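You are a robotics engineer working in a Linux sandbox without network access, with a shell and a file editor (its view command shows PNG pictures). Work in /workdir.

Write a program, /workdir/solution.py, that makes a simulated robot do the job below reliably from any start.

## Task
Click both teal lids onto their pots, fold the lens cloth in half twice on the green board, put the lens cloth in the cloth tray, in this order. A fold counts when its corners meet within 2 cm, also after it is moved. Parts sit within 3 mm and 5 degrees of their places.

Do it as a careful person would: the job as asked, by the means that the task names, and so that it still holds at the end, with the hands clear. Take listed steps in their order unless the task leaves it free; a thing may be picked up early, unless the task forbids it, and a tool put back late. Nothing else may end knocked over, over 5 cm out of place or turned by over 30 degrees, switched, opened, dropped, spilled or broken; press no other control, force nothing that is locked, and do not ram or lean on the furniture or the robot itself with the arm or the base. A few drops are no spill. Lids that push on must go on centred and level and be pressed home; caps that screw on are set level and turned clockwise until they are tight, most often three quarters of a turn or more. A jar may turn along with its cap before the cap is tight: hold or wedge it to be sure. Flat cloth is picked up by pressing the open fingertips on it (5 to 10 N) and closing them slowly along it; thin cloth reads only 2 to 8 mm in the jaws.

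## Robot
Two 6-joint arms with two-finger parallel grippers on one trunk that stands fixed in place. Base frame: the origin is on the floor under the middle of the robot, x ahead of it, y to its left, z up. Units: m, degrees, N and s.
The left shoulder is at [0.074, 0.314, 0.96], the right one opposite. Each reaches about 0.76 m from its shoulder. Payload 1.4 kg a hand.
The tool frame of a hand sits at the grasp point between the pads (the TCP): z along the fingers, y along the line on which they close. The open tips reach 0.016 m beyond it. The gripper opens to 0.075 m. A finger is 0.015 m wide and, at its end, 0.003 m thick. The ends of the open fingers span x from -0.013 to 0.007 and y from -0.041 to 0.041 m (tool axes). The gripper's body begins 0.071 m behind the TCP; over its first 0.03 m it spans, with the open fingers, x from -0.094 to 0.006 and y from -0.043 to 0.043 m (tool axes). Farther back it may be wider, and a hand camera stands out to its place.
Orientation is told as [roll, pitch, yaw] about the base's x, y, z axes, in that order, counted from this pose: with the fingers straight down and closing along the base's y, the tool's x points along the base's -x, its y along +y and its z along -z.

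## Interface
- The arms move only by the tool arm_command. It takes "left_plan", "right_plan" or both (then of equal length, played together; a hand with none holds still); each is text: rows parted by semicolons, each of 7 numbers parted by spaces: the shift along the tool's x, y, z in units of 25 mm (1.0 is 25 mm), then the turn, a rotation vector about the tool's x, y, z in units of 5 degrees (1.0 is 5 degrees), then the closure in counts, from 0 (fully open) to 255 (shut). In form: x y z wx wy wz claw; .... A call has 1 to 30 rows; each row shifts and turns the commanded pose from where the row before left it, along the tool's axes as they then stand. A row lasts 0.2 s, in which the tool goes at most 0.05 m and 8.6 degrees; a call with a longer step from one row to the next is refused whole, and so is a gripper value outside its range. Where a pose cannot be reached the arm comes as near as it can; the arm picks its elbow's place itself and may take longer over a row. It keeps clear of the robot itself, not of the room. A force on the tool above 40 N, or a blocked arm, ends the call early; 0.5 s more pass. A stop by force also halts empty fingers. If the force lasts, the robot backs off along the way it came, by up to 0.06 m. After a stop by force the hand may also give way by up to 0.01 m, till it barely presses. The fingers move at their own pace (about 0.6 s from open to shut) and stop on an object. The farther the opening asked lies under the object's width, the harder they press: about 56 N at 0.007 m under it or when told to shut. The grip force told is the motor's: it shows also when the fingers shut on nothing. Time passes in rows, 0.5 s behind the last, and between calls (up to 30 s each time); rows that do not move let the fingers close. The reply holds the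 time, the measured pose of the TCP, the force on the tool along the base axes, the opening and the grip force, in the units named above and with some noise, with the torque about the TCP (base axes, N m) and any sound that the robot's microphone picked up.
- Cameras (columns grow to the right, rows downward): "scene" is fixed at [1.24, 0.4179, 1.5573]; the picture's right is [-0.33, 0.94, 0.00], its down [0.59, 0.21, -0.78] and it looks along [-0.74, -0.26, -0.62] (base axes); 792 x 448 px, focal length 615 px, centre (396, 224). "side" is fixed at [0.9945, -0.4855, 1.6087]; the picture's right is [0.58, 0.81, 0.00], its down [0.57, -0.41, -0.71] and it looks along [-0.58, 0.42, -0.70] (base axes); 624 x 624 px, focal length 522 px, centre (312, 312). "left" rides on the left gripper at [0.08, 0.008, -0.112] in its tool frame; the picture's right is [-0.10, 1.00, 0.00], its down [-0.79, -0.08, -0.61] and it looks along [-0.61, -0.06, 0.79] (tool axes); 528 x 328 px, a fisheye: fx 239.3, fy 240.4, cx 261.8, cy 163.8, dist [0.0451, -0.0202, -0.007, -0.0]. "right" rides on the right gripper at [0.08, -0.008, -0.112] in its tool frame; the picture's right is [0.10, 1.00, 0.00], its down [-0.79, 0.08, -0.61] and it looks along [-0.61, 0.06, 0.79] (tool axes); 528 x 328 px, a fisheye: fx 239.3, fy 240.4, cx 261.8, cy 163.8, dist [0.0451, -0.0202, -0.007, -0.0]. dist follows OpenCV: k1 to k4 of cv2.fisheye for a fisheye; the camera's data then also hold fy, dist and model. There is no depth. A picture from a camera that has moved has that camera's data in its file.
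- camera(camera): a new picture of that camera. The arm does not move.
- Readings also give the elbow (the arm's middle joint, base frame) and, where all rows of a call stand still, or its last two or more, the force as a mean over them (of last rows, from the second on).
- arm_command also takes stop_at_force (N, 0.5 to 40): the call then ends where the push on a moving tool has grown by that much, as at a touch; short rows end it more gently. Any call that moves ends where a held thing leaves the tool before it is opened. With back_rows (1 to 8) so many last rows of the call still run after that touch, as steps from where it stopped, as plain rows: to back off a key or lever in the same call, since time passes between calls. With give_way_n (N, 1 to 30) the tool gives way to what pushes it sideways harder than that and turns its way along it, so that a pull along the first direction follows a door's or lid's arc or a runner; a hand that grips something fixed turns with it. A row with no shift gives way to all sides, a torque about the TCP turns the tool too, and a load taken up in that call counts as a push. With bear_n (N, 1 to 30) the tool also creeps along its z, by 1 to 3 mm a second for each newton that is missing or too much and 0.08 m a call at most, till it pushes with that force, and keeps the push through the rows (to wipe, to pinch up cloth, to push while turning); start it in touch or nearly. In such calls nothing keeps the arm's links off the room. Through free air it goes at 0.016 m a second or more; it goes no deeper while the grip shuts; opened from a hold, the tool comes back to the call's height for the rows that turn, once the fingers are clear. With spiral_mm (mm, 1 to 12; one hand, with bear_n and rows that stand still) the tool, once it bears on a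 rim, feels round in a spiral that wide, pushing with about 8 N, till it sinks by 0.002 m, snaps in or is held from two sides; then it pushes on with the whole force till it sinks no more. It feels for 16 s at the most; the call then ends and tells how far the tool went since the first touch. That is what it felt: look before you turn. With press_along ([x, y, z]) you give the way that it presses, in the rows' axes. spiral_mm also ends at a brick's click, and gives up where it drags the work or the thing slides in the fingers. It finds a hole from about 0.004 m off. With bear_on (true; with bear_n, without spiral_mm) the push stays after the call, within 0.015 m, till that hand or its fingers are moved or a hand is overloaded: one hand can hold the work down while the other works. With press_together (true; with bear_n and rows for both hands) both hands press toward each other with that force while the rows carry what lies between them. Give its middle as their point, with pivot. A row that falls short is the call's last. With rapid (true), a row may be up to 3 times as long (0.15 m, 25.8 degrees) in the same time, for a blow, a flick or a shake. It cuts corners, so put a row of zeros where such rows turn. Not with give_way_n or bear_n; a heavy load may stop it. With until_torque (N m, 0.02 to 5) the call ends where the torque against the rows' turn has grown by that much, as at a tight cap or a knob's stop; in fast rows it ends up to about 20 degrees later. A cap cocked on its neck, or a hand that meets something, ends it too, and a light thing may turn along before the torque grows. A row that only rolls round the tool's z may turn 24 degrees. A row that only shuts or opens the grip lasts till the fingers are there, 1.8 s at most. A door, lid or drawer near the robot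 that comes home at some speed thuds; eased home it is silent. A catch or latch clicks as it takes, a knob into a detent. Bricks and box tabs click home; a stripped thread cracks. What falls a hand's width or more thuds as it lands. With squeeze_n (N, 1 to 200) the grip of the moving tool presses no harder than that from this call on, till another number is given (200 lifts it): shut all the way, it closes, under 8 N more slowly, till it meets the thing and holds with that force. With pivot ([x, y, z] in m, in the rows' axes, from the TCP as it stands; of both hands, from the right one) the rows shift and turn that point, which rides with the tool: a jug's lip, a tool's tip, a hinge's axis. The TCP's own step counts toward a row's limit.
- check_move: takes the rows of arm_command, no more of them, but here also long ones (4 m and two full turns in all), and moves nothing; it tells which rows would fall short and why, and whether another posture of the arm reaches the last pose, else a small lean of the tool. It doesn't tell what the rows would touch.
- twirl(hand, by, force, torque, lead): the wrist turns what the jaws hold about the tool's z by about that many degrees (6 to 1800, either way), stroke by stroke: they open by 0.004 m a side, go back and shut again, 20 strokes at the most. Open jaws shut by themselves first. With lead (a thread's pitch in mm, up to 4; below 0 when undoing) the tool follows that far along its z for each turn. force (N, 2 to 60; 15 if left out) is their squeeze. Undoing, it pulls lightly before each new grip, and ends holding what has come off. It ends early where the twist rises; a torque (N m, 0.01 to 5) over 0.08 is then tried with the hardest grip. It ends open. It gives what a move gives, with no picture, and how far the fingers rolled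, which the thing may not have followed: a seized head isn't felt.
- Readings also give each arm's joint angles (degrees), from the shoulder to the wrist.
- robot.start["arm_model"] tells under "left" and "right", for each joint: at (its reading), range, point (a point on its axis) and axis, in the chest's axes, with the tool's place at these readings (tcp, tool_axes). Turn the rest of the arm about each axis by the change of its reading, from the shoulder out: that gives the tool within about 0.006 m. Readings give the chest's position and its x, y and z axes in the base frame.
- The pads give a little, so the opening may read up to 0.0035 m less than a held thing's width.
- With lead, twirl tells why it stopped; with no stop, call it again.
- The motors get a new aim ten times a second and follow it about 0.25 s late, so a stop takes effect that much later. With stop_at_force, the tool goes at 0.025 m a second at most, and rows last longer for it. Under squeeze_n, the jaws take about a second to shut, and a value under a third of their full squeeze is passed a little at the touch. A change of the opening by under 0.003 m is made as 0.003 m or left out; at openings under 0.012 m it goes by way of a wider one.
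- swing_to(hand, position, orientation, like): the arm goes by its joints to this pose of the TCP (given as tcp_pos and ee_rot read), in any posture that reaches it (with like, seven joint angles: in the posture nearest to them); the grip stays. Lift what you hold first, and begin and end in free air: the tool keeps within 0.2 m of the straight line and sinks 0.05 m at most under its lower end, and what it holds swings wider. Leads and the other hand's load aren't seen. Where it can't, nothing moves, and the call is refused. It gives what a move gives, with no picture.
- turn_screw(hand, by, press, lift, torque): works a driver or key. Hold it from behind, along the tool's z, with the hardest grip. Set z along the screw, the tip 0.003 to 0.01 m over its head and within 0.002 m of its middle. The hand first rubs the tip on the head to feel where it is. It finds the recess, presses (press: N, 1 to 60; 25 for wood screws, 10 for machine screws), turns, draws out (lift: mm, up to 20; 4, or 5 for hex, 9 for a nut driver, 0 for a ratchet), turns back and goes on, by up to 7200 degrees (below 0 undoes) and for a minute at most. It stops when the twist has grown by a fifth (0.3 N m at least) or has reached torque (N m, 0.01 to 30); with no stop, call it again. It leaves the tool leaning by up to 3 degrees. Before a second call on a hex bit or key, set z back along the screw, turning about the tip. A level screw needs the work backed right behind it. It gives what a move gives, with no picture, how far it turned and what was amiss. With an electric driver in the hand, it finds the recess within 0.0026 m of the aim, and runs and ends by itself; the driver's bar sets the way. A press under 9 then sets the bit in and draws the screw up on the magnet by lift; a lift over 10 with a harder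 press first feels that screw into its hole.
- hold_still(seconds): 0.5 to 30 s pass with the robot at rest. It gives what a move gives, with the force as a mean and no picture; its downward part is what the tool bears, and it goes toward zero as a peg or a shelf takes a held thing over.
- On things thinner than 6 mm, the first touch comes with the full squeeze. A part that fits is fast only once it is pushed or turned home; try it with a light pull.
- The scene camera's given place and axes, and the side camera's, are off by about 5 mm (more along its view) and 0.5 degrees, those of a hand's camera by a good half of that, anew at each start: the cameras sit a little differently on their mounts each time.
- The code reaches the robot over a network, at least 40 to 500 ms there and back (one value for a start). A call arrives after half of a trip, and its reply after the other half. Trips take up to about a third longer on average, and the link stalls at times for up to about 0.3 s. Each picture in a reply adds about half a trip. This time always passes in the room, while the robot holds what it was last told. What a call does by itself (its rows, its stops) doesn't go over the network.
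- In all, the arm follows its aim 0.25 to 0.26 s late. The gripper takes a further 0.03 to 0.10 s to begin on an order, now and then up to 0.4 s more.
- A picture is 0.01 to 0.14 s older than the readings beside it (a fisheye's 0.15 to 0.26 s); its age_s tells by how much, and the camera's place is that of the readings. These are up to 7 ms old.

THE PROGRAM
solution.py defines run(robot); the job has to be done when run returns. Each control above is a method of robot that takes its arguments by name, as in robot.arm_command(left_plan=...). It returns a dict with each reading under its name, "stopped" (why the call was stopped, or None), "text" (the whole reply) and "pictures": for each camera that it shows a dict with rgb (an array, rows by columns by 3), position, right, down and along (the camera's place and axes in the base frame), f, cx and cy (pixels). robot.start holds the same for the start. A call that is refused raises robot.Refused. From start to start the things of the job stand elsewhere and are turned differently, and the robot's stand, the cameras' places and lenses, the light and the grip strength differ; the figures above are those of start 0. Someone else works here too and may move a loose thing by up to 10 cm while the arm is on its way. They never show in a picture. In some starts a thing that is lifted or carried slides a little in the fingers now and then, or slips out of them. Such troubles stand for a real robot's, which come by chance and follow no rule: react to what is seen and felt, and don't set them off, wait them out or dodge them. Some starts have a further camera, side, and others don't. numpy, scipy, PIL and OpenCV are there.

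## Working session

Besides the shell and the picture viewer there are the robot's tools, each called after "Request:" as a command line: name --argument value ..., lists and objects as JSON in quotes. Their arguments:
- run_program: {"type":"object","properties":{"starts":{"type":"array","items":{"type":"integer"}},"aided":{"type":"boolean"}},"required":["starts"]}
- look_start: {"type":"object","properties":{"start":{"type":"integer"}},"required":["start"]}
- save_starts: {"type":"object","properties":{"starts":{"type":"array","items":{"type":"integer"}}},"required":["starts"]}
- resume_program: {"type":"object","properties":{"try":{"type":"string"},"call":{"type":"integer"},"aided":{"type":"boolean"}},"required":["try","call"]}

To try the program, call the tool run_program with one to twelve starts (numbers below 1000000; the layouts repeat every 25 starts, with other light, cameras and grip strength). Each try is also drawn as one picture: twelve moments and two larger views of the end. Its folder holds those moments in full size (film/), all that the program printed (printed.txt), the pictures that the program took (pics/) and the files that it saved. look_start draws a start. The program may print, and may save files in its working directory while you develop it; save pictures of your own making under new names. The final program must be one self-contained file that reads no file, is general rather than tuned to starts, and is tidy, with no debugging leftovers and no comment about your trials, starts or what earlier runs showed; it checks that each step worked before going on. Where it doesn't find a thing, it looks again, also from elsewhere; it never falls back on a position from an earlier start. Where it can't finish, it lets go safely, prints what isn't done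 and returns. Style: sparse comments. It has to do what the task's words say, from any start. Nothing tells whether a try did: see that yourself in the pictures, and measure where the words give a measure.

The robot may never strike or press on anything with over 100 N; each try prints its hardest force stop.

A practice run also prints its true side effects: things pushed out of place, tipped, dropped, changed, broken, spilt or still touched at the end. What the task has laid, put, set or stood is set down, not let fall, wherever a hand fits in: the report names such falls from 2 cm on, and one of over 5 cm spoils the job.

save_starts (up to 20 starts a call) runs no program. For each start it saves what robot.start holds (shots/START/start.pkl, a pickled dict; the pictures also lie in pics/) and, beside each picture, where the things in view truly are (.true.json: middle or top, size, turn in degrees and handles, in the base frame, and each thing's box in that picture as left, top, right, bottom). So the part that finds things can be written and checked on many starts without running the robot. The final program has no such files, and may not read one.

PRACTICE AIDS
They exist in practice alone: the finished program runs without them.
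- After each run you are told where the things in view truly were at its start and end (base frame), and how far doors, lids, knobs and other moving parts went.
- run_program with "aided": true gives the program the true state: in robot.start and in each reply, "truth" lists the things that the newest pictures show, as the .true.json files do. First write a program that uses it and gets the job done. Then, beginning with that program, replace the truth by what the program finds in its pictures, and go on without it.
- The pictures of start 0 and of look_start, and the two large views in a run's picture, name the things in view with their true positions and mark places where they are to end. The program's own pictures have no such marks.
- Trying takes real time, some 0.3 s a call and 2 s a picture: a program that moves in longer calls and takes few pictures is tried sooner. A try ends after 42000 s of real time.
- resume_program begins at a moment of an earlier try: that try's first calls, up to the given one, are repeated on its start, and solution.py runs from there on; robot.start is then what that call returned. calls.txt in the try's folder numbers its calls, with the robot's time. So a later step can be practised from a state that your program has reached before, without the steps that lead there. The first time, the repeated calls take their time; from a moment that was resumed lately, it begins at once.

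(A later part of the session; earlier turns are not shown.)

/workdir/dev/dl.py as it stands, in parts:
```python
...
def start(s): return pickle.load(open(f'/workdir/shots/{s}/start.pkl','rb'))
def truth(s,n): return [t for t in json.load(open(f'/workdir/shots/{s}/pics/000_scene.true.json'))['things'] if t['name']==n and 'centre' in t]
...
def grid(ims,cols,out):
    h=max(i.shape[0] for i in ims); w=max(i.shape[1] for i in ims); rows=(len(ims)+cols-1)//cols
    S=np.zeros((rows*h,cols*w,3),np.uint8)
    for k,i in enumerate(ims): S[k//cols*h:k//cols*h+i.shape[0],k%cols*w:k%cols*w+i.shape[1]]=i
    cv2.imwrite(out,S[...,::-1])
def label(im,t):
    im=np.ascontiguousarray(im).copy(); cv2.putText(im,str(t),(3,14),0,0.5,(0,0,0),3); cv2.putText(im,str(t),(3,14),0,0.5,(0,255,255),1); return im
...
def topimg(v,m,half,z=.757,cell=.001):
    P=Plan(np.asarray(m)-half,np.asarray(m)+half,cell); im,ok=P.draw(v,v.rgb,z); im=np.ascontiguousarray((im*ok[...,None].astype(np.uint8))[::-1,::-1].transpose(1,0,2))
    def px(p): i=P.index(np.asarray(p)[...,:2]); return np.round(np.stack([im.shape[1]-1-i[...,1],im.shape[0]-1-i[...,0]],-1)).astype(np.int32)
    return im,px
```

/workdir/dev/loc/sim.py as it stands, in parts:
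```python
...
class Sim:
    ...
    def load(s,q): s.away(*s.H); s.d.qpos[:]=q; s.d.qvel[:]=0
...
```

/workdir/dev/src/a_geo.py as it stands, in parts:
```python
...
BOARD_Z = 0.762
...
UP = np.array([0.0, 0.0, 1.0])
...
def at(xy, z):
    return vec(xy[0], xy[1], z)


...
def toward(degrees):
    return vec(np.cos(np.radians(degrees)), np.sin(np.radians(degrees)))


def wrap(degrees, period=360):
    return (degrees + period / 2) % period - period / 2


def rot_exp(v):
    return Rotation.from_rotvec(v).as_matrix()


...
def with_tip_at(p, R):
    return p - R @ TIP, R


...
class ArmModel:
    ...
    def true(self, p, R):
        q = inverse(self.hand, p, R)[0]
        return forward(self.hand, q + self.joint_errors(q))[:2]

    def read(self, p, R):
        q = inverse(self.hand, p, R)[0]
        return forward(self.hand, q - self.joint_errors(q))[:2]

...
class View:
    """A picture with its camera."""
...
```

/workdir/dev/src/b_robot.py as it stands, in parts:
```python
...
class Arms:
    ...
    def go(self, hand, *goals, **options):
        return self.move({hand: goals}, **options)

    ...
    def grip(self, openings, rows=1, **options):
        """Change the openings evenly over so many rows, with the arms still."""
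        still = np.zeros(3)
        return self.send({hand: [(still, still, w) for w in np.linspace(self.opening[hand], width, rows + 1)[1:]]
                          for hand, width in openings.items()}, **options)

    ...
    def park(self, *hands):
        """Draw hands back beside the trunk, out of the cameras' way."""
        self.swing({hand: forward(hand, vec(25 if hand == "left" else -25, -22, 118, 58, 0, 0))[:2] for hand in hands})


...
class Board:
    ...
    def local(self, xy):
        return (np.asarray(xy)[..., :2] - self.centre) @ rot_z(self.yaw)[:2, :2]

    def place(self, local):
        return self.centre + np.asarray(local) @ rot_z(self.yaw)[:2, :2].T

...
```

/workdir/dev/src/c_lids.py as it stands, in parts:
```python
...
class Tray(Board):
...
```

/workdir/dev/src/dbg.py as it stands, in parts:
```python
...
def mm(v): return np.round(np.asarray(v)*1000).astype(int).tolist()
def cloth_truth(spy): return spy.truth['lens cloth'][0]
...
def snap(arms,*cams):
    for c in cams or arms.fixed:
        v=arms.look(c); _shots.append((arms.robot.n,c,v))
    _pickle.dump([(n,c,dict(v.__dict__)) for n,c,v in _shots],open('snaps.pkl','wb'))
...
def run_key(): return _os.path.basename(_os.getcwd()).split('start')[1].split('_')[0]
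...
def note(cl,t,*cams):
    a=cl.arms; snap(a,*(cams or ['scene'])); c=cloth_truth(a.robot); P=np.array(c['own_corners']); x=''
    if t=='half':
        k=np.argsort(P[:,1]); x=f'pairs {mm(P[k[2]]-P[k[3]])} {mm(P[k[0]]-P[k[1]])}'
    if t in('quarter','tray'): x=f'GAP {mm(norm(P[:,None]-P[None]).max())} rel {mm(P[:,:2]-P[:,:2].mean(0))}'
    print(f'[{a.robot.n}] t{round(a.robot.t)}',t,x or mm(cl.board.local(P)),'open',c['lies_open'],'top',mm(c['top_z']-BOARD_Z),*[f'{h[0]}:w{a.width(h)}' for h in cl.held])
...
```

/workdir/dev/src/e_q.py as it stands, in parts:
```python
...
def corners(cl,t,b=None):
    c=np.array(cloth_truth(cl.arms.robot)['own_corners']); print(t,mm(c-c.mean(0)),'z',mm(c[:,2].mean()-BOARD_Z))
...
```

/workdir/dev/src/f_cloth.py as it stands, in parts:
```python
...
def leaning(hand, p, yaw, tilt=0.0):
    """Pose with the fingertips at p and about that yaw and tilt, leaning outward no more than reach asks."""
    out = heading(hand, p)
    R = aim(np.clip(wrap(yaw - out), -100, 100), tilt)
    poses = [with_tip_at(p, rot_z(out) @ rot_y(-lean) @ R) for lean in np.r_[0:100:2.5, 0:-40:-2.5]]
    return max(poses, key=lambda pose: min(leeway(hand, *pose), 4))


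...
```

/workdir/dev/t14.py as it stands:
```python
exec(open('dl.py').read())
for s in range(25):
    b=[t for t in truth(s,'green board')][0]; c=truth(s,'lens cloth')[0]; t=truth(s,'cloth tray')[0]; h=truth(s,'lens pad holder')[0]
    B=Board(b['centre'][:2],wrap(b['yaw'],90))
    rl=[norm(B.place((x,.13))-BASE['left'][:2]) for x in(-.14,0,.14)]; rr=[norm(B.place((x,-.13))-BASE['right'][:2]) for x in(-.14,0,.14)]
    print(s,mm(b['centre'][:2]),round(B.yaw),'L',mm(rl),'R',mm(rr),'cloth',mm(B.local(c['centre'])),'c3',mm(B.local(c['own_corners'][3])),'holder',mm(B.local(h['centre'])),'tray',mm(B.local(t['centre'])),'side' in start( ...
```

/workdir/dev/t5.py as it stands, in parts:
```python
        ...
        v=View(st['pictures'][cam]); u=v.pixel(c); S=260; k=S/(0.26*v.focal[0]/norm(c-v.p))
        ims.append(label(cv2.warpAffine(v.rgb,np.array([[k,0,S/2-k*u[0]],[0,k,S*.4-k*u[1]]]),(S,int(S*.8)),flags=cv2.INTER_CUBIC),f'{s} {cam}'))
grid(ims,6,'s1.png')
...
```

```bash
cd /workdir/dev; cat src/c_lids.py; cat src/e_l.py; grep -n "def scoop" -A22 src/e_q_old.py; cat dl.py build.sh
```

```text
# ---------------------------------------------------------------- finding lids, pots and the tray

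LID_RADIUS, LID_HEIGHT = 0.026, 0.013
POT_RADIUS, POT_Z, POT_GAP = 0.0222, 0.798, 0.080
LOOSE_Z, HOME_Z = TABLE_Z + LID_HEIGHT, 0.803
LEFT_SIDE = Plan((0.25, -0.2), (0.78, 0.6), 0.002)


class Tray(Board):
    half = vec(0.115, 0.115)
    floor, rim = 0.754, 0.770


def stencil(plan, reach):
    size = int(reach / plan.cell)
    return (np.indices((2 * size + 1,) * 2)[::-1].transpose(1, 2, 0) - size) * plan.cell


def mean_under(image, weights):
    return cv2.filter2D(np.asarray(image, np.float32), -1, weights / np.abs(weights).sum(),
                        borderType=cv2.BORDER_CONSTANT)


def find_tray(view):
    """The square that is grey within and wood without."""
    image, seen = BENCH.draw(view, view.smooth(), 0.76)
    grey, offsets = np.clip(hues(image)[1], -0.35, 0.0) * seen, stencil(BENCH, 0.2)
    best, tray = 0.12, None
    for yaw in range(-45, 45, 3):
        beyond = Tray((0, 0), yaw).beyond(offsets)
        bands = [((low < beyond) & (beyond < high)) * 1.0 for low, high in ((-0.025, 0), (0, 0.02))]
        shares = [mean_under(seen, band) for band in bands]
        inner, outer = (mean_under(grey, band) / (share + 0.05) for band, share in zip(bands, shares))
        score = (inner - outer) * (np.minimum(*shares) > 0.5) * (inner > -0.15) * (BENCH.xy[..., 1] > 0.15)
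        if score.max() > best:
            best, tray = score.max(), Tray(BENCH.xy.reshape(-1, 2)[score.argmax()], yaw)
    return tray


def round_tops(view, z, radius, coloured):
    """Middles of the plain round tops of that size and colour at height z, the clearest first."""
    image, seen = LEFT_SIDE.draw(view, view.smooth(), z)
    offsets = stencil(LEFT_SIDE, radius + 0.006)
    ring = np.exp(-((norm(offsets) - radius) / LEFT_SIDE.cell) ** 2)
    core = (norm(offsets) < radius - 0.005) * 1.0
    gx, gy = (cv2.Sobel(np.log(image + 6), -1, *order) / 8 * seen[..., None] for order in ((1, 0), (0, 1)))
    xx, xy, yy = ((a * b).sum(-1) for a, b in ((gx, gx), (gx, gy), (gy, gy)))
    energy = xx + yy + 0.003
    nx, ny = unit(offsets).transpose(2, 0, 1)
    edges = mean_under((xx - yy) / energy, ring * (nx * nx - ny * ny)) + mean_under(2 * xy / energy, ring * nx * ny)
    score = (edges * 2 / np.pi - mean_under(1 - 0.003 / energy, core)) * seen * coloured(*hues(mean_under(image, core)))
    tops = (score == ndimage.maximum_filter(score, 19)) & (score > 0.34)
    return list(LEFT_SIDE.xy[tops][np.argsort(-score[tops])])


def lids_in(view, z=LOOSE_Z):
    return round_tops(view, z, LID_RADIUS, lambda a, b: a > 0.15)


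def pots_in(view):
    return round_tops(view, POT_Z, POT_RADIUS, lambda a, b: (np.abs(a) < 0.17) & (b > -0.22))


def fit_round(view, top, axes, radius, height, spread):
    """Fit a short cylinder's rims to edges; returns its top's middle, its axes and the share of rim found.

    spread tells how far it may lie from the guess along its three axes (m) and about its first two (radians).
    """
    image = view.smooth(0.6)
    outward = np.c_[toward(np.arange(0, 360, 4)).T, np.zeros(90)]
    facing = outward[outward[:, :2] @ unit((axes.T @ (view.p - top))[:2]) > (0.4 if height else 1)]
    own = np.r_[radius * outward, radius * facing - height * UP]
    ahead = own + 0.001 * np.cross(UP, np.r_[outward, facing])

    def pose(x):
        return top + axes @ (x[:3] * spread[:3]), axes @ rot_exp(np.r_[x[3:] * spread[3:], 0])

    def pixels(x, points=own):
        p, R = pose(x)
        return view.pixel(p + points @ R.T)

    x = np.zeros(5)
    for reach in (6, 4, 2.5, 2):
        guess, steps = pixels(x), np.arange(-reach, reach + 0.01, 0.25)
        normal = unit(pixels(x, ahead) - guess)[:, ::-1] * vec(-1, 1)
        lines, half = guess[:, None] + steps[:, None] * normal[:, None], 0.5 * normal[:, None]
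        slope = norm(np.stack([view.sample(image[..., k], lines + half) - view.sample(image[..., k], lines - half)
                               for k in range(3)], -1))
        nearest = steps[(slope * np.exp(-0.5 * (steps / reach) ** 2)).argmax(1)]
        slope *= np.abs(steps - nearest[:, None]) < 0.8
        offset = steps[slope.argmax(1)]
        found = (np.abs(offset) < reach - 0.1) & (slope.max(1) > 3) & view.inside(guess)

        def misses(x):
            return (((pixels(x) - guess) * normal).sum(1) - offset) * found

        x = least_squares(lambda x: np.r_[reach / 4 * np.arctan(4 * misses(x) / reach), 0.7 * x], x).x
    return (*pose(x), np.mean(found & (np.abs(misses(x)) < 0.8)))


def close_up(view, near, z, lid):
    """Top of the lid or bare pot that a hand's picture shows nearest to where it was thought to be."""
    size = (LID_RADIUS, LID_HEIGHT) if lid else (POT_RADIUS, 0)
    for xy in sorted(lids_in(view, z) if lid else pots_in(view), key=lambda xy: norm(xy - near)):
        top, _, share = fit_round(view, at(xy, z), np.eye(3), *size, vec(0.008, 0.008, 0.005, 0.01, 0.01))
        print('   close_up', lid, mm(top), round(share, 2))  # DEBUG
        if share > 0.6 and abs(top[2] - z) < 0.016 and norm(xy - near) < 0.15:
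            return top if lid else view.on_level(view.pixel(top), z)
    return None


def views(arms, hand, places):
    """Pictures from the fixed cameras with the hand out of their way, then from the hand over these places."""
    arms.park(hand)
    for name in arms.fixed:
        yield arms.look(name)
    for xy in places:
        arms.swing({hand: overhead(arms, hand, at(xy, TABLE_Z), 0.32)}, rest=2)
        yield arms.look(hand)


def overhead(arms, hand, target, height):
    """A pose in reach from which the hand's camera sees target from as straight above as it can."""
    shift, turn = arms.models[hand].camera_mount()
    now, clear = inverse(hand, *arms.aimed(hand))[0], unit(vec(0, -0.38, 1))
    own = np.c_[vec(1, 0, 0), np.cross(clear, vec(1, 0, 0)), clear]
    for back in np.arange(0, 0.5, 0.03):
        eye = target + at(-back * toward(heading(hand, target)), height)
        along, poses = unit(target - eye), []
        for yaw in range(-180, 180, 15):
            right = unit(np.cross(at(toward(yaw), 0), along))
            R = np.c_[right, np.cross(along, right), along] @ own.T @ turn.T
            if leeway(hand, eye - R @ shift, R) > 2:
                poses.append((eye - R @ shift, R))
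        if poses:
            return min(poses, key=lambda pose: np.abs(inverse(hand, *pose)[0] - now).max())
    raise Trouble("a place to be looked at is out of reach")


LEFT_PLACES = [(0.47, 0.2), (0.42, 0.35), (0.45, 0.05), (0.6, 0.25), (0.47, 0.5)]


def search(arms, hand, places, finder, what):
    for view in views(arms, hand, places):
        found = finder(view)
        if found is not None:
            return found
    raise Trouble(what + " could not be found")


# ---------------------------------------------------------------- putting the lids on

class Lids:
    """Takes each lid with the left hand, leaning as far as its pot's distance asks, and presses it home."""

    hand = "left"
    OPEN = 0.068

    def __init__(self, arms, board):
        self.arms, self.board = arms, board
        self.home, self.taken_from = [], None

    def run(self):
        for _ in range(8):
            pot, lid, others = self.survey()
            tilt = next((t for t in range(20, 38, 2) if self.reaches(pot, t, 2)), 38)
            held = self.take(at(lid, self.board.height(lid) + LID_HEIGHT), tilt, others)
            if held and self.put_on(held, pot, tilt) and len(self.home) == 2:
                return
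        raise Trouble("a lid would not go onto its pot")

    def reaches(self, pot, tilt, margin):
        R = aim(heading(self.hand, pot), tilt)
        return all(leeway(self.hand, *self.over(at(pot, z), R)) > margin for z in (HOME_Z, HOME_Z + 0.075))

    def survey(self):
        """The farthest bare pot, a loose lid, and the other things near them."""
        pots = lids = []
        for view in views(self.arms, self.hand, LEFT_PLACES):
            bare, tops = pots_in(view), lids_in(view, HOME_Z)
            pairs = [(abs(norm(a - b) - POT_GAP), a, b) for a in bare for b in (tops if self.home else bare)]
            off, a, b = min(pairs, key=lambda pair: pair[0], default=(1, None, None))
            if off < 0.008:
                pots = [a, b] if self.home else sorted([a, b], key=lambda p: -norm(p - BASE[self.hand][:2]))
                self.home = [b] * len(self.home)
            if pots:
                lids = lids or [xy for xy in lids_in(view) if all(
                    norm(view.on_level(view.pixel(at(xy, LOOSE_Z)), HOME_Z)[:2] - p) > 0.03 for p in self.home)]
            if lids:
                return pots[0], lids[0], pots + lids[1:]
        raise Trouble("a lid or its pot could not be found")

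    @staticmethod
    def over(top, R):
        """Pose of the hand about a lid with that top, the fingers' ends just above its lower rim."""
        sunk = 0.005 * -R[2, 2] + 0.008 * abs(R[2, 0])
        return top + UP * (max(sunk - 0.0045, 0) - LID_HEIGHT / 2) - R @ vec(-0.001, 0, 0.011), R

    def free_aim(self, top, tilt, others):
        """Axes in reach that keep the fingers and the camera off the neighbours."""
        def merit(twist):
            p, R = self.over(top, aim(heading(self.hand, top) + twist, tilt))
            gaps = [0.012]
            for part, size in (((0, 0.04, 0.01), 0.006), ((0, -0.04, 0.01), 0.006), ((0.08, 0, -0.112), 0.04)):
                point = p + R @ part
                if point[2] - size < HOME_Z:
                    gaps += [norm(point[:2] - xy) - LID_RADIUS - size for xy in others]
                if point[2] - size < BOARD_Z and self.board.beyond(top) > 0:
                    gaps.append(self.board.beyond(point) - size)
            reach = min(leeway(self.hand, p + UP * rise, R) for rise in (0, 0.08))
            return min(reach, 1) + 1000 * min(gaps) - abs(twist) / 40

        return aim(heading(self.hand, top) + max(range(-90, 91, 15), key=merit), tilt)

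    def take(self, top, tilt, others):
        """Grip a lid; returns its top's middle and its axes in the tool frame."""
        arms, hand = self.arms, self.hand
        for _ in range(3):
            R = self.free_aim(top, tilt, others)
            arms.swing({hand: (*self.over(top + 0.08 * UP, R), self.OPEN)}, rest=2)
            seen = close_up(arms.look(hand), top[:2], top[2], lid=True)
            if seen is None:
                return None
            moved, top = norm(seen - top) > 0.02, seen
            if moved:
                continue
            arms.go(hand, self.over(top + 0.02 * UP, R), step=0.03, rest=1)
            seen = close_up(arms.look(hand), top[:2], top[2], lid=True)
            if seen is not None and norm(seen - top) < 0.01:
                break
            arms.go(hand, self.over(top + 0.08 * UP, R))
        else:
            return None
        top = self.taken_from = seen
        arms.settle({hand: self.over(top + 0.015 * UP, R)}, 0.002, 1)
        arms.go(hand, self.over(top, R), step=0.01, rest=1)
        p, Q = arms.pose(hand)
        say_hand(arms, hand, 'at lid'); print('   off', mm(p - self.over(top, R)[0]))  # DEBUG
        arms.grip({hand: 0.0}, squeeze_n=38)
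        arms.go(hand, self.over(top + 0.03 * UP, R), self.over(at(top, 0.865), R), step=0.025, rest=1)
        if self.holding():
            return Q.T @ (top - p) * vec(1, 0, 1), Q.T @ rot_z(bearing(Q[:, 1]) - 90)
        arms.grip({hand: self.OPEN})
        return None

    def holding(self):
        return 0.044 < self.arms.width(self.hand) < 0.056

    def in_hand(self, view, held):
        """Where the lid sits in the fingers now; it may have slid."""
        p, R = view.tool
        fits = []
        for shift in ((0, 0, 0), (4, 0, 0), (-4, 0, 0), (0, 0, 4), (0, 0, -4), (9, 0, 0), (-9, 0, 0)):
            fits.append(fit_round(view, p + R @ (held[0] + held[1] @ shift / 1000), R @ held[1], LID_RADIUS,
                                  LID_HEIGHT, vec(0.003, 0.003, 0.003, 0.01, 0.1)))
            if fits[-1][2] > 0.7:
                break
        top, axes, share = max(fits, key=lambda fit: fit[2])
        print('   in hand', mm(held[0]), mm(R.T @ (top - p)), np.round(np.degrees(rot_log((R @ held[1]).T @ axes)), 1), round(share, 2), len(fits))  # DEBUG
        return (R.T @ (top - p), R.T @ axes) if share > 0.5 else held

    def put_on(self, held, pot, tilt):
        arms, hand = self.arms, self.hand
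        target = at(pot, POT_Z)

        def holding_at(rise):
            R = rot_z(heading(hand, target)) @ held[1].T
            return target + UP * (HOME_Z - POT_Z + rise) - R @ held[0], R

        for _ in range(5):
            arms.go(hand, holding_at(0.075), step=0.03, rest=2)
            if not self.holding():
                break
            view = arms.look(hand)
            held, seen = self.in_hand(view, held), close_up(view, target[:2], POT_Z, lid=False)
            if seen is None:
                target[:2] = self.find_pot_again(target)
                continue
            moved, target = norm(seen[:2] - target[:2]) > 0.015, seen
            if not self.reaches(target, tilt, -5):
                break
            if moved:
                continue
            arms.go(hand, holding_at(0.016), step=0.025, rest=1)
            arms.settle({hand: holding_at(0.014)}, 0.0007)
            arms.heard = ""
            arms.go(hand, holding_at(0), step=0.005)
            arms.press({hand: -4 * UP})
            p, R = arms.pose(hand)
            gap = (p + R @ held[0])[2] - holding_at(0)[0][2] - (holding_at(0)[1] @ held[0])[2]
            say_hand(arms, hand, 'set'); print('   gap', mm(gap), mm(p - holding_at(0)[0]), arms.robot.lids())  # DEBUG
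            if gap < 0.0045 and self.holding():
                self.press_home((12, 19))
                arms.grip({hand: self.OPEN - 0.004})
                arms.go(hand, holding_at(0.07), step=0.025, rest=2)
                return self.check(target, tilt)
            arms.press({hand: 0})
        self.put_down(held)
        return False

    def find_pot_again(self, target):
        for name in self.arms.fixed:
            for xy in pots_in(self.arms.look(name)):
                if norm(xy - target[:2]) < 0.15:
                    return xy
        return target[:2] - 0.03 * toward(heading(self.hand, target))

    def press_home(self, forces):
        """Press in steps till the lid snaps; leaning a little with the fingers spares the soft wrist."""
        arms, hand = self.arms, self.hand
        along = unit(-UP + np.clip(-arms.pose(hand)[1][:, 0][2] - 0.18, 0, 0.2) * at(toward(heading(hand, arms.tip(hand))), 0))
        for force in forces:
            stopped = arms.press({hand: force * along}, pace=2, rest=2)
            say_hand(arms, hand, f'press {force} {arms.heard}')  # DEBUG
            if stopped or "snap" in arms.heard:
                break
        arms.press({hand: 0}, pace=4)

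    def check(self, target, tilt):
        """After a click the lid has to be seen on its pot; without one it is pressed again from above."""
        arms, hand = self.arms, self.hand
        top = close_up(arms.look(hand), target[:2], HOME_Z, lid=True)
        if top is None or norm(top[:2] - target[:2]) > 0.02:
            return False
        if "snap" not in arms.heard:
            R = aim(heading(hand, top), tilt)
            arms.go(hand, (*with_tip_at(top + 0.03 * UP, R), 0.02), with_tip_at(top + 0.006 * UP, R), step=0.015)
            arms.settle({hand: with_tip_at(top + 0.006 * UP, R)}, 0.002, 1)
            self.press_home((19, 25, 31, 37))
            arms.go(hand, with_tip_at(top + 0.06 * UP, R))
            if "snap" not in arms.heard:
                print("A lid was pressed as hard as is safe, but no click was heard.")
        self.home.append(target[:2])
        return True

    def put_down(self, held):
        """Set a lid that would not go on back where it lay."""
        arms, hand = self.arms, self.hand
        if self.holding():
            top = self.taken_from
            R = rot_z(heading(hand, top)) @ held[1].T
            arms.go(hand, (at(top, 0.87) - R @ held[0], R), (top - R @ held[0], R), step=0.025, rest=1)
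        arms.grip({hand: self.OPEN})
        p, R = arms.aimed(hand)
        arms.go(hand, (at(p, 0.87), R))
def run(robot):
    spy=Spy(robot); arms=Arms(spy)
    board=rough_board(View(robot.start['pictures']['scene']))
    arms.park('left'); board,ok=calibrate(arms,board); save_cal(arms,board,run_key()); print('cal',ok,spy.n)
    Lids(arms,board).run(); arms.park('left'); snap(arms,'scene')
8:def scoop(cl,T,force=12,pre=.005,gain=.8,pics=True,gap=.012,last=.014,steps=3):
9-    """T: hand -> (edge point, outward bearing, inner, yaw, tilt)"""
10-    arms=cl.arms; O={h:at(toward(t[1]),0) for h,t in T.items()}; Rs={h:aim(t[3],t[4]) for h,t in T.items()}
11-    C={h:Rs[h][:,1]*np.sign(Rs[h][:,1]@O[h]) for h in T}; W={h:(t[2]+gap)/(C[h]@O[h]) for h,t in T.items()}
12-    I={h:at(t[0],BOARD_Z)-O[h]*t[2] for h,t in T.items()}; ab=lambda r:{h:touching(I[h]+C[h]*W[h]/2+r*UP,Rs[h]) for h in T}
13-    print('leeway',{h:round(leeway(h,*p)) for h,p in ab(0).items()},end=' ')
14-    arms.swing({h:(*p,W[h]) for h,p in ab(.09).items()}); arms.move({h:[p] for h,p in ab(.02).items()},rest=2)
15-    for h,t in T.items(): d=edge_near(cl,h,t[0],t[1]); I[h]=I[h]+O[h]*d; print('edge',mm(d),end=' ')
16-    arms.move({h:[p] for h,p in ab(.016).items()}); arms.settle(ab(.014),.0015,2); arms.move({h:[p] for h,p in ab(.003).items()},step=.008); arms.press({h:-force*UP for h in T},pace=2)
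17-    inn=lambda h:arms.tip(h)@C[h]-arms.width(h)/2; i0={h:inn(h) for h in T}; z=np.zeros(3); log=[mm(arms.pose(h)[0]-ab(0)[h][0]) for h in T]
18-    arms.send({h:[(arms.asked[h][1].T@(-C[h]*pre),z,W[h])] for h in T})
19-    if pics: snap(arms,*T)
20-    for ws in zip(*[list(np.linspace(W[h],last,steps+1)[1:])+[0] for h in T]):
21-        rows={}
22-        for h,w in zip(T,ws): s=(arms.opening[h]-w)/2+gain*np.clip(inn(h)-i0[h],-.005,.005); rows[h]=[(arms.asked[h][1].T@(-C[h]*s),z,arms.opening[h]),(z,z,w)]
23-        st=arms.send(rows,squeeze_n=200)
24-        if st: log.append('stop'); arms.press({h:-force*UP for h in T},pace=2)
25-    if st: arms.grip({h:0 for h in T})
26-    print(f'[{arms.robot.n}] scoop',log,[(mm(inn(h)-i0[h]),arms.width(h)) for h in T])
27-    if pics: snap(arms,*T)
28-    arms.press({h:0 for h in T},pace=4,rest=0)
29-    for h in T: arms.asked[h]=arms.reading(h)
30-    return {h:at(arms.tip(h),BOARD_Z) for h in T}
import json,glob,os,pickle,sys
for _f in os.environ.get('MODS','a_geo b_robot').split(): exec(open(f'/workdir/dev/src/{_f}.py').read())
np.set_printoptions(suppress=True,linewidth=200)
def loadpic(f):
    d=json.load(open(f[:-4]+'.json')); d['rgb']=cv2.imread(f)[...,::-1].copy(); return d
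def start(s): return pickle.load(open(f'/workdir/shots/{s}/start.pkl','rb'))
def truth(s,n): return [t for t in json.load(open(f'/workdir/shots/{s}/pics/000_scene.true.json'))['things'] if t['name']==n and 'centre' in t]
def mkview(d):
    v=View.__new__(View); v.__dict__.update(d); return v
def snaps(run): return [(n,c,mkview(d)) for n,c,d in pickle.load(open(f'/workdir/runs/{run}/snaps.pkl','rb'))]
def grid(ims,cols,out):
    h=max(i.shape[0] for i in ims); w=max(i.shape[1] for i in ims); rows=(len(ims)+cols-1)//cols
    S=np.zeros((rows*h,cols*w,3),np.uint8)
    for k,i in enumerate(ims): S[k//cols*h:k//cols*h+i.shape[0],k%cols*w:k%cols*w+i.shape[1]]=i
    cv2.imwrite(out,S[...,::-1])
def label(im,t):
    im=np.ascontiguousarray(im).copy(); cv2.putText(im,str(t),(3,14),0,0.5,(0,0,0),3); cv2.putText(im,str(t),(3,14),0,0.5,(0,255,255),1); return im
def mm(v): return np.round(np.asarray(v)*1000).astype(int).tolist()
class Replay:
    def __init__(s,run,st):
        s.start=start(st); s.files=sorted(f for f in glob.glob(f'/workdir/runs/{run}/pics/*.png') if not os.path.basename(f).startswith('000')); s.i=0
        s.last=s.start
    def camera(s,camera):
        f=s.files[s.i]; s.i+=1; assert camera in f,(camera,f); return {'pictures':{camera:loadpic(f)}}
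    def arm_command(s,**k): return s.start
def topimg(v,m,half,z=.757,cell=.001):
    P=Plan(np.asarray(m)-half,np.asarray(m)+half,cell); im,ok=P.draw(v,v.rgb,z); im=np.ascontiguousarray((im*ok[...,None].astype(np.uint8))[::-1,::-1].transpose(1,0,2))
    def px(p): i=P.index(np.asarray(p)[...,:2]); return np.round(np.stack([im.shape[1]-1-i[...,1],im.shape[0]-1-i[...,0]],-1)).astype(np.int32)
    return im,px
#!/bin/bash
cd /workdir/dev/src; cat "$@" > /workdir/solution.py; python3 -m py_compile /workdir/solution.py && echo built
```

```bash
cd /workdir/dev; python3 t14.py; ls ../runs | tail -8; tail -5 ../runs/080_start4/calls.txt; cat ../runs/080_start4/printed.txt; nproc; python3 -c "
import json
for t in json.load(open('../shots/0/pics/'+[f for f in __import__('os').listdir('../shots/0/pics') if 'scene' in f and 'true' in f][0])): print(t)" | cut -c1-600
```

```text
0 [494, -7] -2 L [345, 473, 606] R [335, 459, 591] cloth [-14, -302] c3 [-126, -222] holder [50, 288] tray [-64, 586] True
1 [519, -55] -2 L [391, 515, 646] R [337, 469, 605] cloth [-62, -384] c3 [-164, -320] holder [42, 264] tray [-52, 506] True
2 [541, 52] 1 L [360, 493, 629] R [408, 532, 662] cloth [-71, -360] c3 [-201, -323] holder [35, 257] tray [-62, 514] True
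3 [461, -84] -1 L [364, 477, 601] R [273, 408, 545] cloth [-48, -321] c3 [-148, -263] holder [31, 288] tray [-80, 561] True
4 [468, -102] 6 L [384, 480, 593] R [287, 427, 567] cloth [-82, -301] c3 [-176, -183] holder [74, 309] tray [-25, 558] True
5 [454, -82] 5 L [359, 458, 575] R [277, 415, 554] cloth [-56, -334] c3 [-104, -199] holder [52, 299] tray [12, 540] True
6 [501, -119] 1 L [417, 525, 646] R [307, 446, 586] cloth [-21, -281] c3 [-84, -209] holder [68, 282] tray [-43, 510] True
7 [566, -145] -3 L [484, 602, 728] R [361, 500, 639] cloth [-57, -266] c3 [-152, -212] holder [9, 306] tray [-63, 553] True
8 [514, -88] -2 L [407, 526, 654] R [322, 457, 594] cloth [-25, -313] c3 [-91, -198] holder [24, 283] tray [-55, 530] True
9 [524, -128] -1 L [440, 553, 677] R [325, 464, 603] cloth [-46, -260] c3 [-136, -193] holder [18, 281] tray [-55, 559] True
10 [500, 39] -3 L [331, 466, 603] R [365, 481, 608] cloth [0, -315] c3 [-88, -251] holder [18, 283] tray [-53, 503] True
11 [504, -162] -3 L [450, 560, 681] R [298, 437, 577] cloth [-17, -330] c3 [-97, -234] holder [53, 313] tray [-51, 518] True
12 [511, -67] -7 L [395, 524, 657] R [320, 447, 581] cloth [6, -304] c3 [-123, -263] holder [4, 301] tray [-123, 500] True
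13 [518, -159] -4 L [458, 571, 695] R [310, 449, 589] cloth [-17, -284] c3 [-133, -224] holder [28, 305] tray [-62, 555] True
14 [469, -78] 4 L [367, 471, 590] R [290, 428, 567] cloth [-76, -277] c3 [-188, -215] holder [57, 318] tray [14, 546] True
15 [561, -125] 0 L [466, 581, 706] R [364, 503, 643] cloth [-77, -292] c3 [-202, -222] holder [64, 300] tray [-41, 539] True
16 [469, -115] 1 L [392, 497, 615] R [276, 415, 554] cloth [-52, -294] c3 [-163, -205] holder [42, 287] tray [-47, 531] True
17 [567, -198] -6 L [520, 638, 763] R [354, 494, 634] cloth [18, -279] c3 [-66, -216] holder [14, 343] tray [-86, 550] True
18 [501, -21] -3 L [359, 487, 620] R [333, 459, 591] cloth [8, -285] c3 [-70, -210] holder [16, 277] tray [-38, 533] True
19 [461, -132] -4 L [398, 509, 632] R [257, 394, 532] cloth [-29, -323] c3 [-147, -269] holder [14, 308] tray [-85, 529] True
20 [520, -65] -5 L [400, 527, 659] R [331, 461, 595] cloth [-36, -289] c3 [-112, -229] holder [8, 305] tray [-102, 531] True
21 [546, -179] -3 L [491, 604, 726] R [339, 479, 619] cloth [-20, -330] c3 [-107, -252] holder [31, 285] tray [-27, 515] True
22 [494, -142] 1 L [429, 533, 650] R [297, 437, 577] cloth [-29, -328] c3 [-106, -265] holder [80, 319] tray [-16, 550] True
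23 [446, -136] 0 L [393, 493, 609] R [248, 387, 527] cloth [-31, -308] c3 [-92, -202] holder [47, 303] tray [-46, 520] True
24 [526, -183] 0 L [481, 585, 701] R [326, 466, 606] cloth [-61, -331] c3 [-138, -234] holder [44, 277] tray [-65, 531] True
073_start4
074_start4
075_start4
076_start4
077_start4
078_start4
079_start4
080_start4
130 216.2 s arm_command
131 216.3 s camera
132 216.4 s camera
133 216.6 s camera
134 216.8 s camera
hang [[-4, 11, 0], [3, -1, -2], [6, 1, 2], [-6, -10, 1]] z 64
laid [[-7, -1, -1], [-2, -3, 0], [8, 3, -1], [2, 2, 1]] z 2
[14] t216 quarter GAP 16 rel [[-8, -1], [-2, -3], [8, 3], [2, 2]] open 0.26 top 38
box [177, 165] at [-77, -44] yaw 11.7 fill 0.92
2
time_s
things
```

```bash
cd /workdir/dev; python3 -c "
import json
for t in json.load(open('../shots/0/pics/000_scene.true.json'))['things']: print(t)" | cut -c1-700; ls -la ../runs/080_start4 ../runs/080_start4/film | head -50; LAST=10 PX=300 python3 z.py 080 5 320 0.4
```

```text
{'name': 'lens pad holder', 'centre': [0.554, 0.279, 0.774], 'size': [0.14, 0.06, 0.048], 'yaw': -89.0, 'tilt': 0, 'foot_top_z': [0.75, 0.798], 'box': [410, 310, 498, 368]}
{'name': 'teal lid', 'centre': [0.434, 0.369, 0.756], 'size': [0.052, 0.052, 0.013], 'yaw': -79.0, 'tilt': 0, 'foot_top_z': [0.75, 0.763], 'box': [505, 294, 535, 320]}
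{'name': 'teal lid', 'centre': [0.454, 0.281, 0.756], 'size': [0.052, 0.052, 0.013], 'yaw': -73.0, 'tilt': 0, 'foot_top_z': [0.75, 0.763], 'box': [455, 290, 484, 315]}
{'name': 'lens cloth', 'centre': [0.469, -0.308, 0.77], 'corners': [[0.566, -0.263, 0.751], [0.36, -0.224, 0.751], [0.339, -0.34, 0.751], [0.468, -0.423, 0.751]], 'top_z': 0.808, 'own_corners': [[0.567, -0.278, 0.751], [0.519, -0.367, 0.751], [0.489, -0.356, 0.781], [0.36, -0.224, 0.751]], 'lies_open': 0.3, 'box': [142, 200, 251, 278]}
{'name': 'green board', 'top': [0.494, -0.007, 0.762], 'size': [0.36, 0.34], 'yaw': -92.0}
{'name': 'cloth tray', 'top': [0.45, 0.581, 0.754], 'size': [0.222, 0.222], 'yaw': -89.0}
{'name': 'green board', 'centre': [0.494, -0.007, 0.756], 'size': [0.36, 0.34, 0.012], 'yaw': -92.0, 'tilt': 0, 'foot_top_z': [0.75, 0.762], 'box': [181, 209, 435, 380]}
{'name': 'cloth tray', 'centre': [0.45, 0.581, 0.76], 'size': [0.23, 0.23, 0.02], 'yaw': -89.0, 'tilt': 0, 'foot_top_z': [0.75, 0.77], 'box': [566, 278, 725, 419]}
../runs/080_start4:
total 8944
drwxr-xr-x   4 agent agent    4096 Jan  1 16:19 .
drwxr-xr-x 101 agent agent    4096 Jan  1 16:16 ..
-rw-r--r--   1 agent agent    2845 Jan  1  1970 calls.txt
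drwxr-xr-x   2 agent agent    4096 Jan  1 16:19 film
-rw-r--r--   1 agent agent 1366826 Jan  1  1970 film.png
-rw-r--r--   1 agent agent   23484 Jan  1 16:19 log.jsonl
drwxr-xr-x   2 agent agent    4096 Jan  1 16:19 pics
-rw-r--r--   1 agent agent     253 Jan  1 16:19 printed.txt
-rw-r--r--   1 agent agent 7661906 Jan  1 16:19 snaps.pkl
-rw-r--r--   1 agent agent   74365 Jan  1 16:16 solution.py

../runs/080_start4/film:
total 3896
drwxr-xr-x 2 agent agent   4096 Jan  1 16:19 .
drwxr-xr-x 4 agent agent   4096 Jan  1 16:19 ..
-rw-r--r-- 1 agent agent 336796 Jan  1  1970 00_186s.png
-rw-r--r-- 1 agent agent 303637 Jan  1  1970 01_200s.png
-rw-r--r-- 1 agent agent 303637 Jan  1  1970 02_200s.png
-rw-r--r-- 1 agent agent 335787 Jan  1  1970 03_200s.png
-rw-r--r-- 1 agent agent 335129 Jan  1  1970 04_205s.png
-rw-r--r-- 1 agent agent 335064 Jan  1  1970 05_207s.png
-rw-r--r-- 1 agent agent 335064 Jan  1  1970 06_207s.png
-rw-r--r-- 1 agent agent 336468 Jan  1  1970 07_209s.png
-rw-r--r-- 1 agent agent 335292 Jan  1  1970 08_216s.png
-rw-r--r-- 1 agent agent 335129 Jan  1  1970 09_217s.png
-rw-r--r-- 1 agent agent 335129 Jan  1  1970 10_217s.png
-rw-r--r-- 1 agent agent 335083 Jan  1  1970 11_217s.png
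```

View /workdir/dev/s1.png

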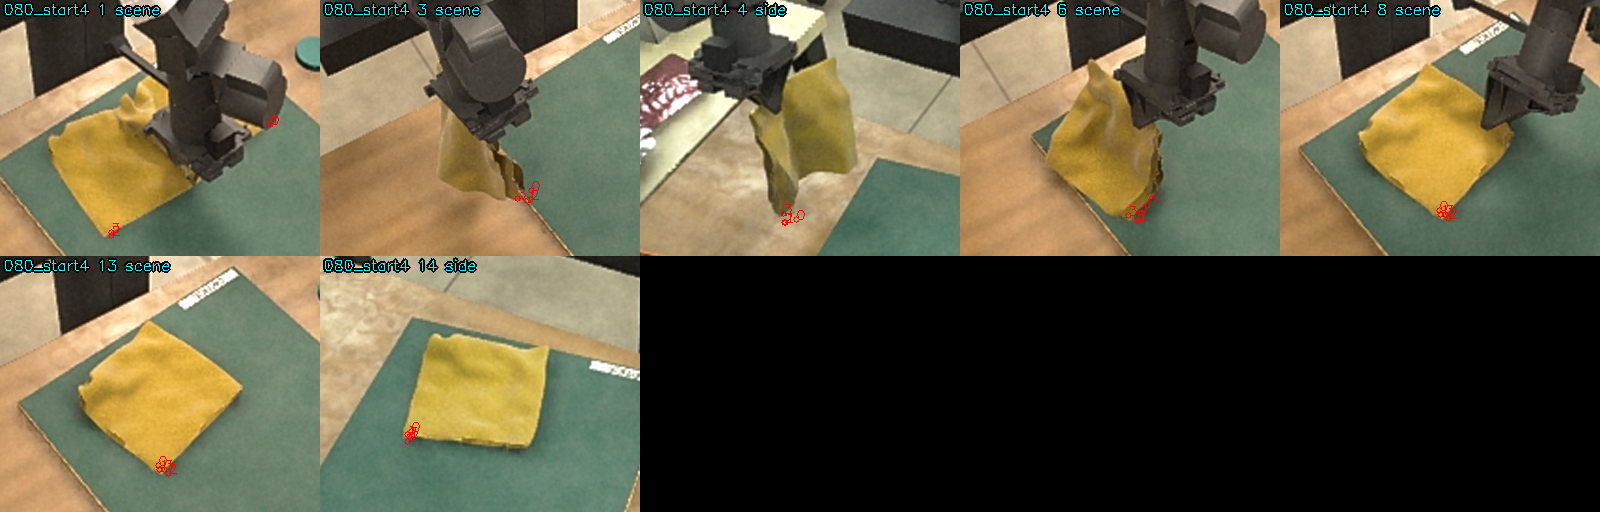

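View /workdir/start0/pics/000_scene.png

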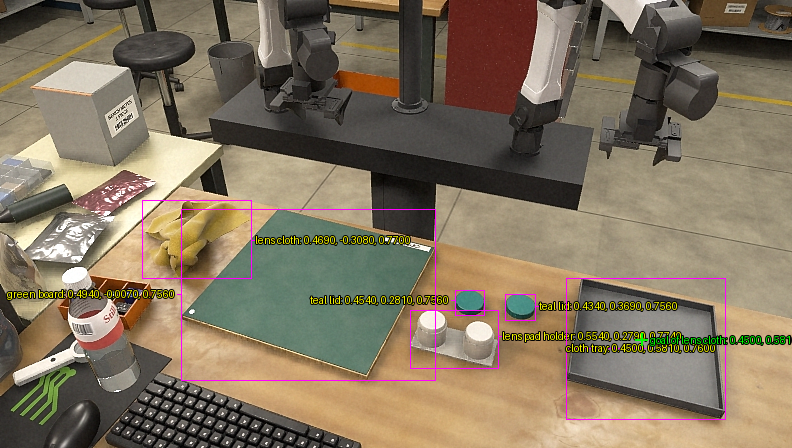

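```bash
cd /workdir/dev; sed -n '8,30p' src/e_q_old.py > /tmp/sc.py; cat /tmp/sc.py >> src/e_q.py; cat >> src/e_q.py <<'EOF'
def true_tray(cl):
    t=[t for t in _json.load(open(f'/workdir/shots/{run_key()}/pics/000_scene.true.json'))['things'] if t['name']=='cloth tray' and 'centre' in t][0]; return Tray(t['centre'][:2],wrap(t['yaw'],90))
def to_tray(cl,b,P,tray,h='left',H=.19,tilt=15,run=.25,low=.012,roll=32,w=.014,end=.06,dx=0):
    arms=cl.arms; D=at(toward(tray.yaw+90),0); X=at(toward(tray.yaw),0); G=at(tray.place((dx,end)),.754); P=at(P,BOARD_Z)
    L=lambda p,r=0,y=tray.yaw:with_tip_at(p,rot_exp(-X*np.radians(r))@leaning(h,p,y,tilt)[1])
    arms.go(h,L(P+.04*UP,0,b.yaw),L(P+.11*UP-.02*D,0,b.yaw),L(P+.26*UP-.05*D,0,b.yaw),step=.03,rest=2); snap(arms,'scene'); corners(cl,'hang')
    arms.go(h,L(G-run*D+.27*UP),L(G-run*D+(H+.016)*UP),step=.03,rest=3); snap(arms,'scene'); corners(cl,'hang')
    for ts in((.25,.5),(.75,1)): arms.go(h,*[L(G-run*(1-t)*D+UP*(H+.016+(low-H-.016)*t),roll*t) for t in ts],step=.03,rest=1); snap(arms,'scene')
    corners(cl,'laid'); arms.grip({h:w},3); out=-L(G,roll)[1][:,2]; arms.go(h,L(G+low*UP+.04*out,roll),step=.012); arms.go(h,L(G+low*UP+.04*out+.06*UP,roll/2)); arms.park(h); note(cl,'tray','scene'); print(mm(tray.local(cloth_truth(arms.robot)['own_corners'])),mm(tray.local(cloth_truth(arms.robot)['centre'])))
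EOF
./x 'b=seen_box(cl); P=scoop(cl,{"left":(b.place((0,b.half[1]-.003)),b.yaw+90,.035,b.yaw,12)},force=10)["left"]; corners(cl,"held"); to_tray(cl,b,P,true_tray(cl))'
```

```text
built
```

Request:
resume_program --try "080_start4" --call 134 --aided true

```text
start 4: the program ran to its end; ended at 257 s after 29 calls; force stops 0; side effects: none; picture: runs/081_start4/film.png
truly, at the start (base frame, m): lens pad holder middle [0.509, 0.213, 0.774], turned 112.0 degrees; teal lid middle [0.382, 0.276, 0.756], turned -100.0 degrees; teal lid middle [0.393, 0.153, 0.756], turned -74.0 degrees; lens cloth middle [0.418, -0.41, 0.772], its own corners [[0.516, -0.393, 0.751], [0.463, -0.47, 0.752], [0.437, -0.455, 0.792], [0.312, -0.302, 0.751]], 30% lying open; green board top [0.468, -0.102, 0.762], turned -84.0 degrees; cloth tray top [0.385, 0.45, 0.754], turned -92.0 degrees; cloth tray middle [0.385, 0.45, 0.76], turned -92.0 degrees; green board middle [0.468, -0.102, 0.756], turned -84.0 degrees; memory chip middle [0.604, 0.594, 0.757], turned -90.0 degrees; microchip middle [0.604, 0.646, 0.757], turned -90.0 degrees
truly, at the end (base frame, m): lens pad holder middle [0.509, 0.213, 0.774], turned 112.0 degrees; teal lid middle [0.382, 0.276, 0.756], turned -100.0 degrees; teal lid middle [0.393, 0.153, 0.756], turned -74.0 degrees; lens cloth middle [0.372, 0.473, 0.757], its own corners [[0.433, 0.395, 0.755], [0.441, 0.393, 0.755], [0.447, 0.394, 0.755], [0.443, 0.401, 0.758]], 26% lying open; green board top [0.468, -0.102, 0.762], turned -84.0 degrees; cloth tray top [0.385, 0.451, 0.754], turned -92.0 degrees; cloth tray middle [0.385, 0.451, 0.76], turned -92.0 degrees; antistatic bag middle [0.33, -0.66, 0.761], turned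 -100.0 degrees; relay middle [0.599, -0.396, 0.765], turned -82.0 degrees; antistatic bag middle [0.5, -0.635, 0.77], turned -78.0 degrees; terminal block middle [0.607, -0.438, 0.76], turned -82.0 degrees; capacitor middle [0.614, -0.479, 0.77], turned -82.0 degrees; open parts tray middle [0.625, -0.435, 0.767], turned -82.0 degrees; relay middle [0.635, -0.391, 0.765], turned -82.0 degrees; green board middle [0.468, -0.102, 0.756], turned -84.0 degrees; terminal block middle [0.639, -0.433, 0.76], turned -82.0 degrees
box [175, 165] at [-76, -44] yaw 12.0 fill 0.93
leeway {'left': 23} edge 3 [14] scoop [[0, -1, 7]] [(10, 0.0051)]
held [[-5, -1, -1], [1, -4, 0], [9, 1, -1], [-4, 5, 3]] z 2
hang [[-5, 3, -4], [0, 1, -5], [0, 3, -1], [6, -8, 9]] z 89
hang [[-2, 6, -2], [2, 1, -3], [3, 2, -1], [-2, -10, 6]] z 38
laid [[-8, 0, -1], [-1, -2, -1], [6, -2, -1], [2, 5, 1]] z -6
[29] t256 tray GAP 14 rel [[-8, -1], [0, -3], [6, -2], [2, 5]] open 0.26 top 19
[[50, -53], [58, -55], [64, -54], [60, -47]] [-14, 23]
```

```bash
cd /workdir/dev; LAST=10 PX=300 python3 z.py 081 5 320 0.4
```

```text
(no output)
```

View /workdir/dev/s1.png

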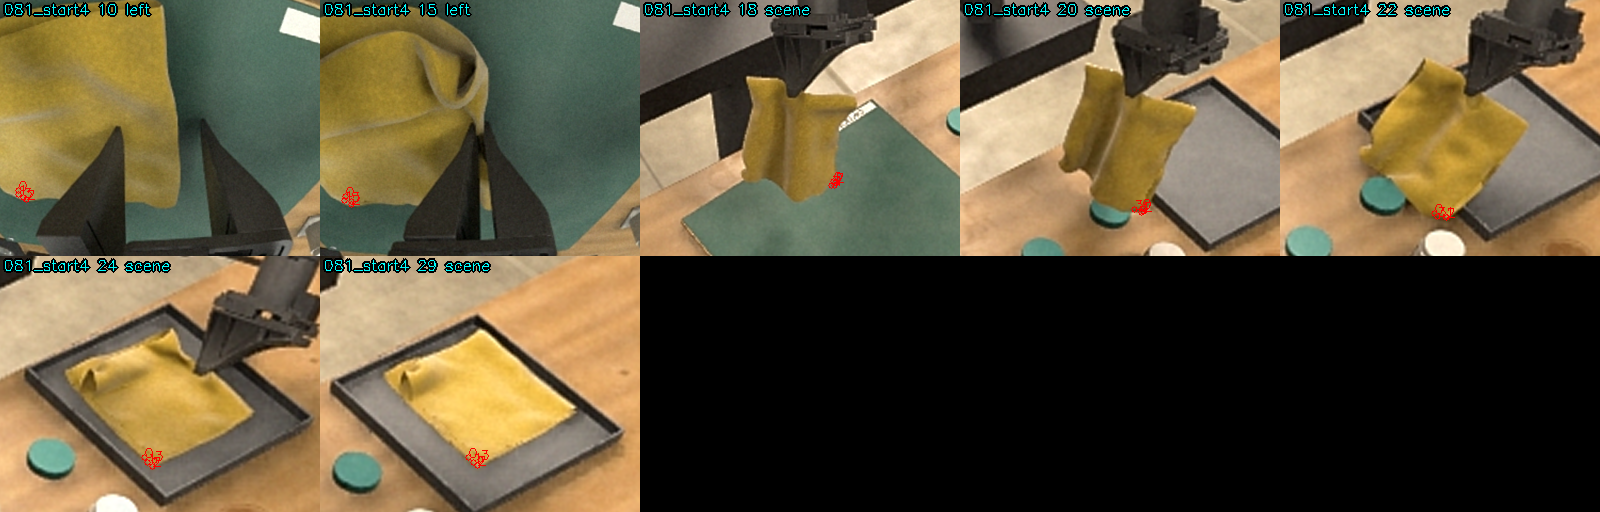

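```bash
cd /workdir/dev; cat > t20.py <<'EOF'
exec(open('dl.py').read())
ims=[]
for s in list(range(0,18)):
    st=start(s); t=truth(s,'lens cloth')[0]; cam='side' if 'side' in st['pictures'] else 'scene'
    im,px=topimg(View(st['pictures'][cam]),t['centre'][:2],.15,z=.757,cell=.00115)
    for j,p in enumerate(t['own_corners']): w=tuple(px(p).tolist()); cv2.circle(im,w,3,(255,0,0),1); cv2.putText(im,str(j),w,0,.45,(255,0,0),1)
    ims.append(label(im,f'{s} {cam}'))
grid(ims,6,'s1.png')
EOF
python3 t20.py
```

```text
(no output)
```

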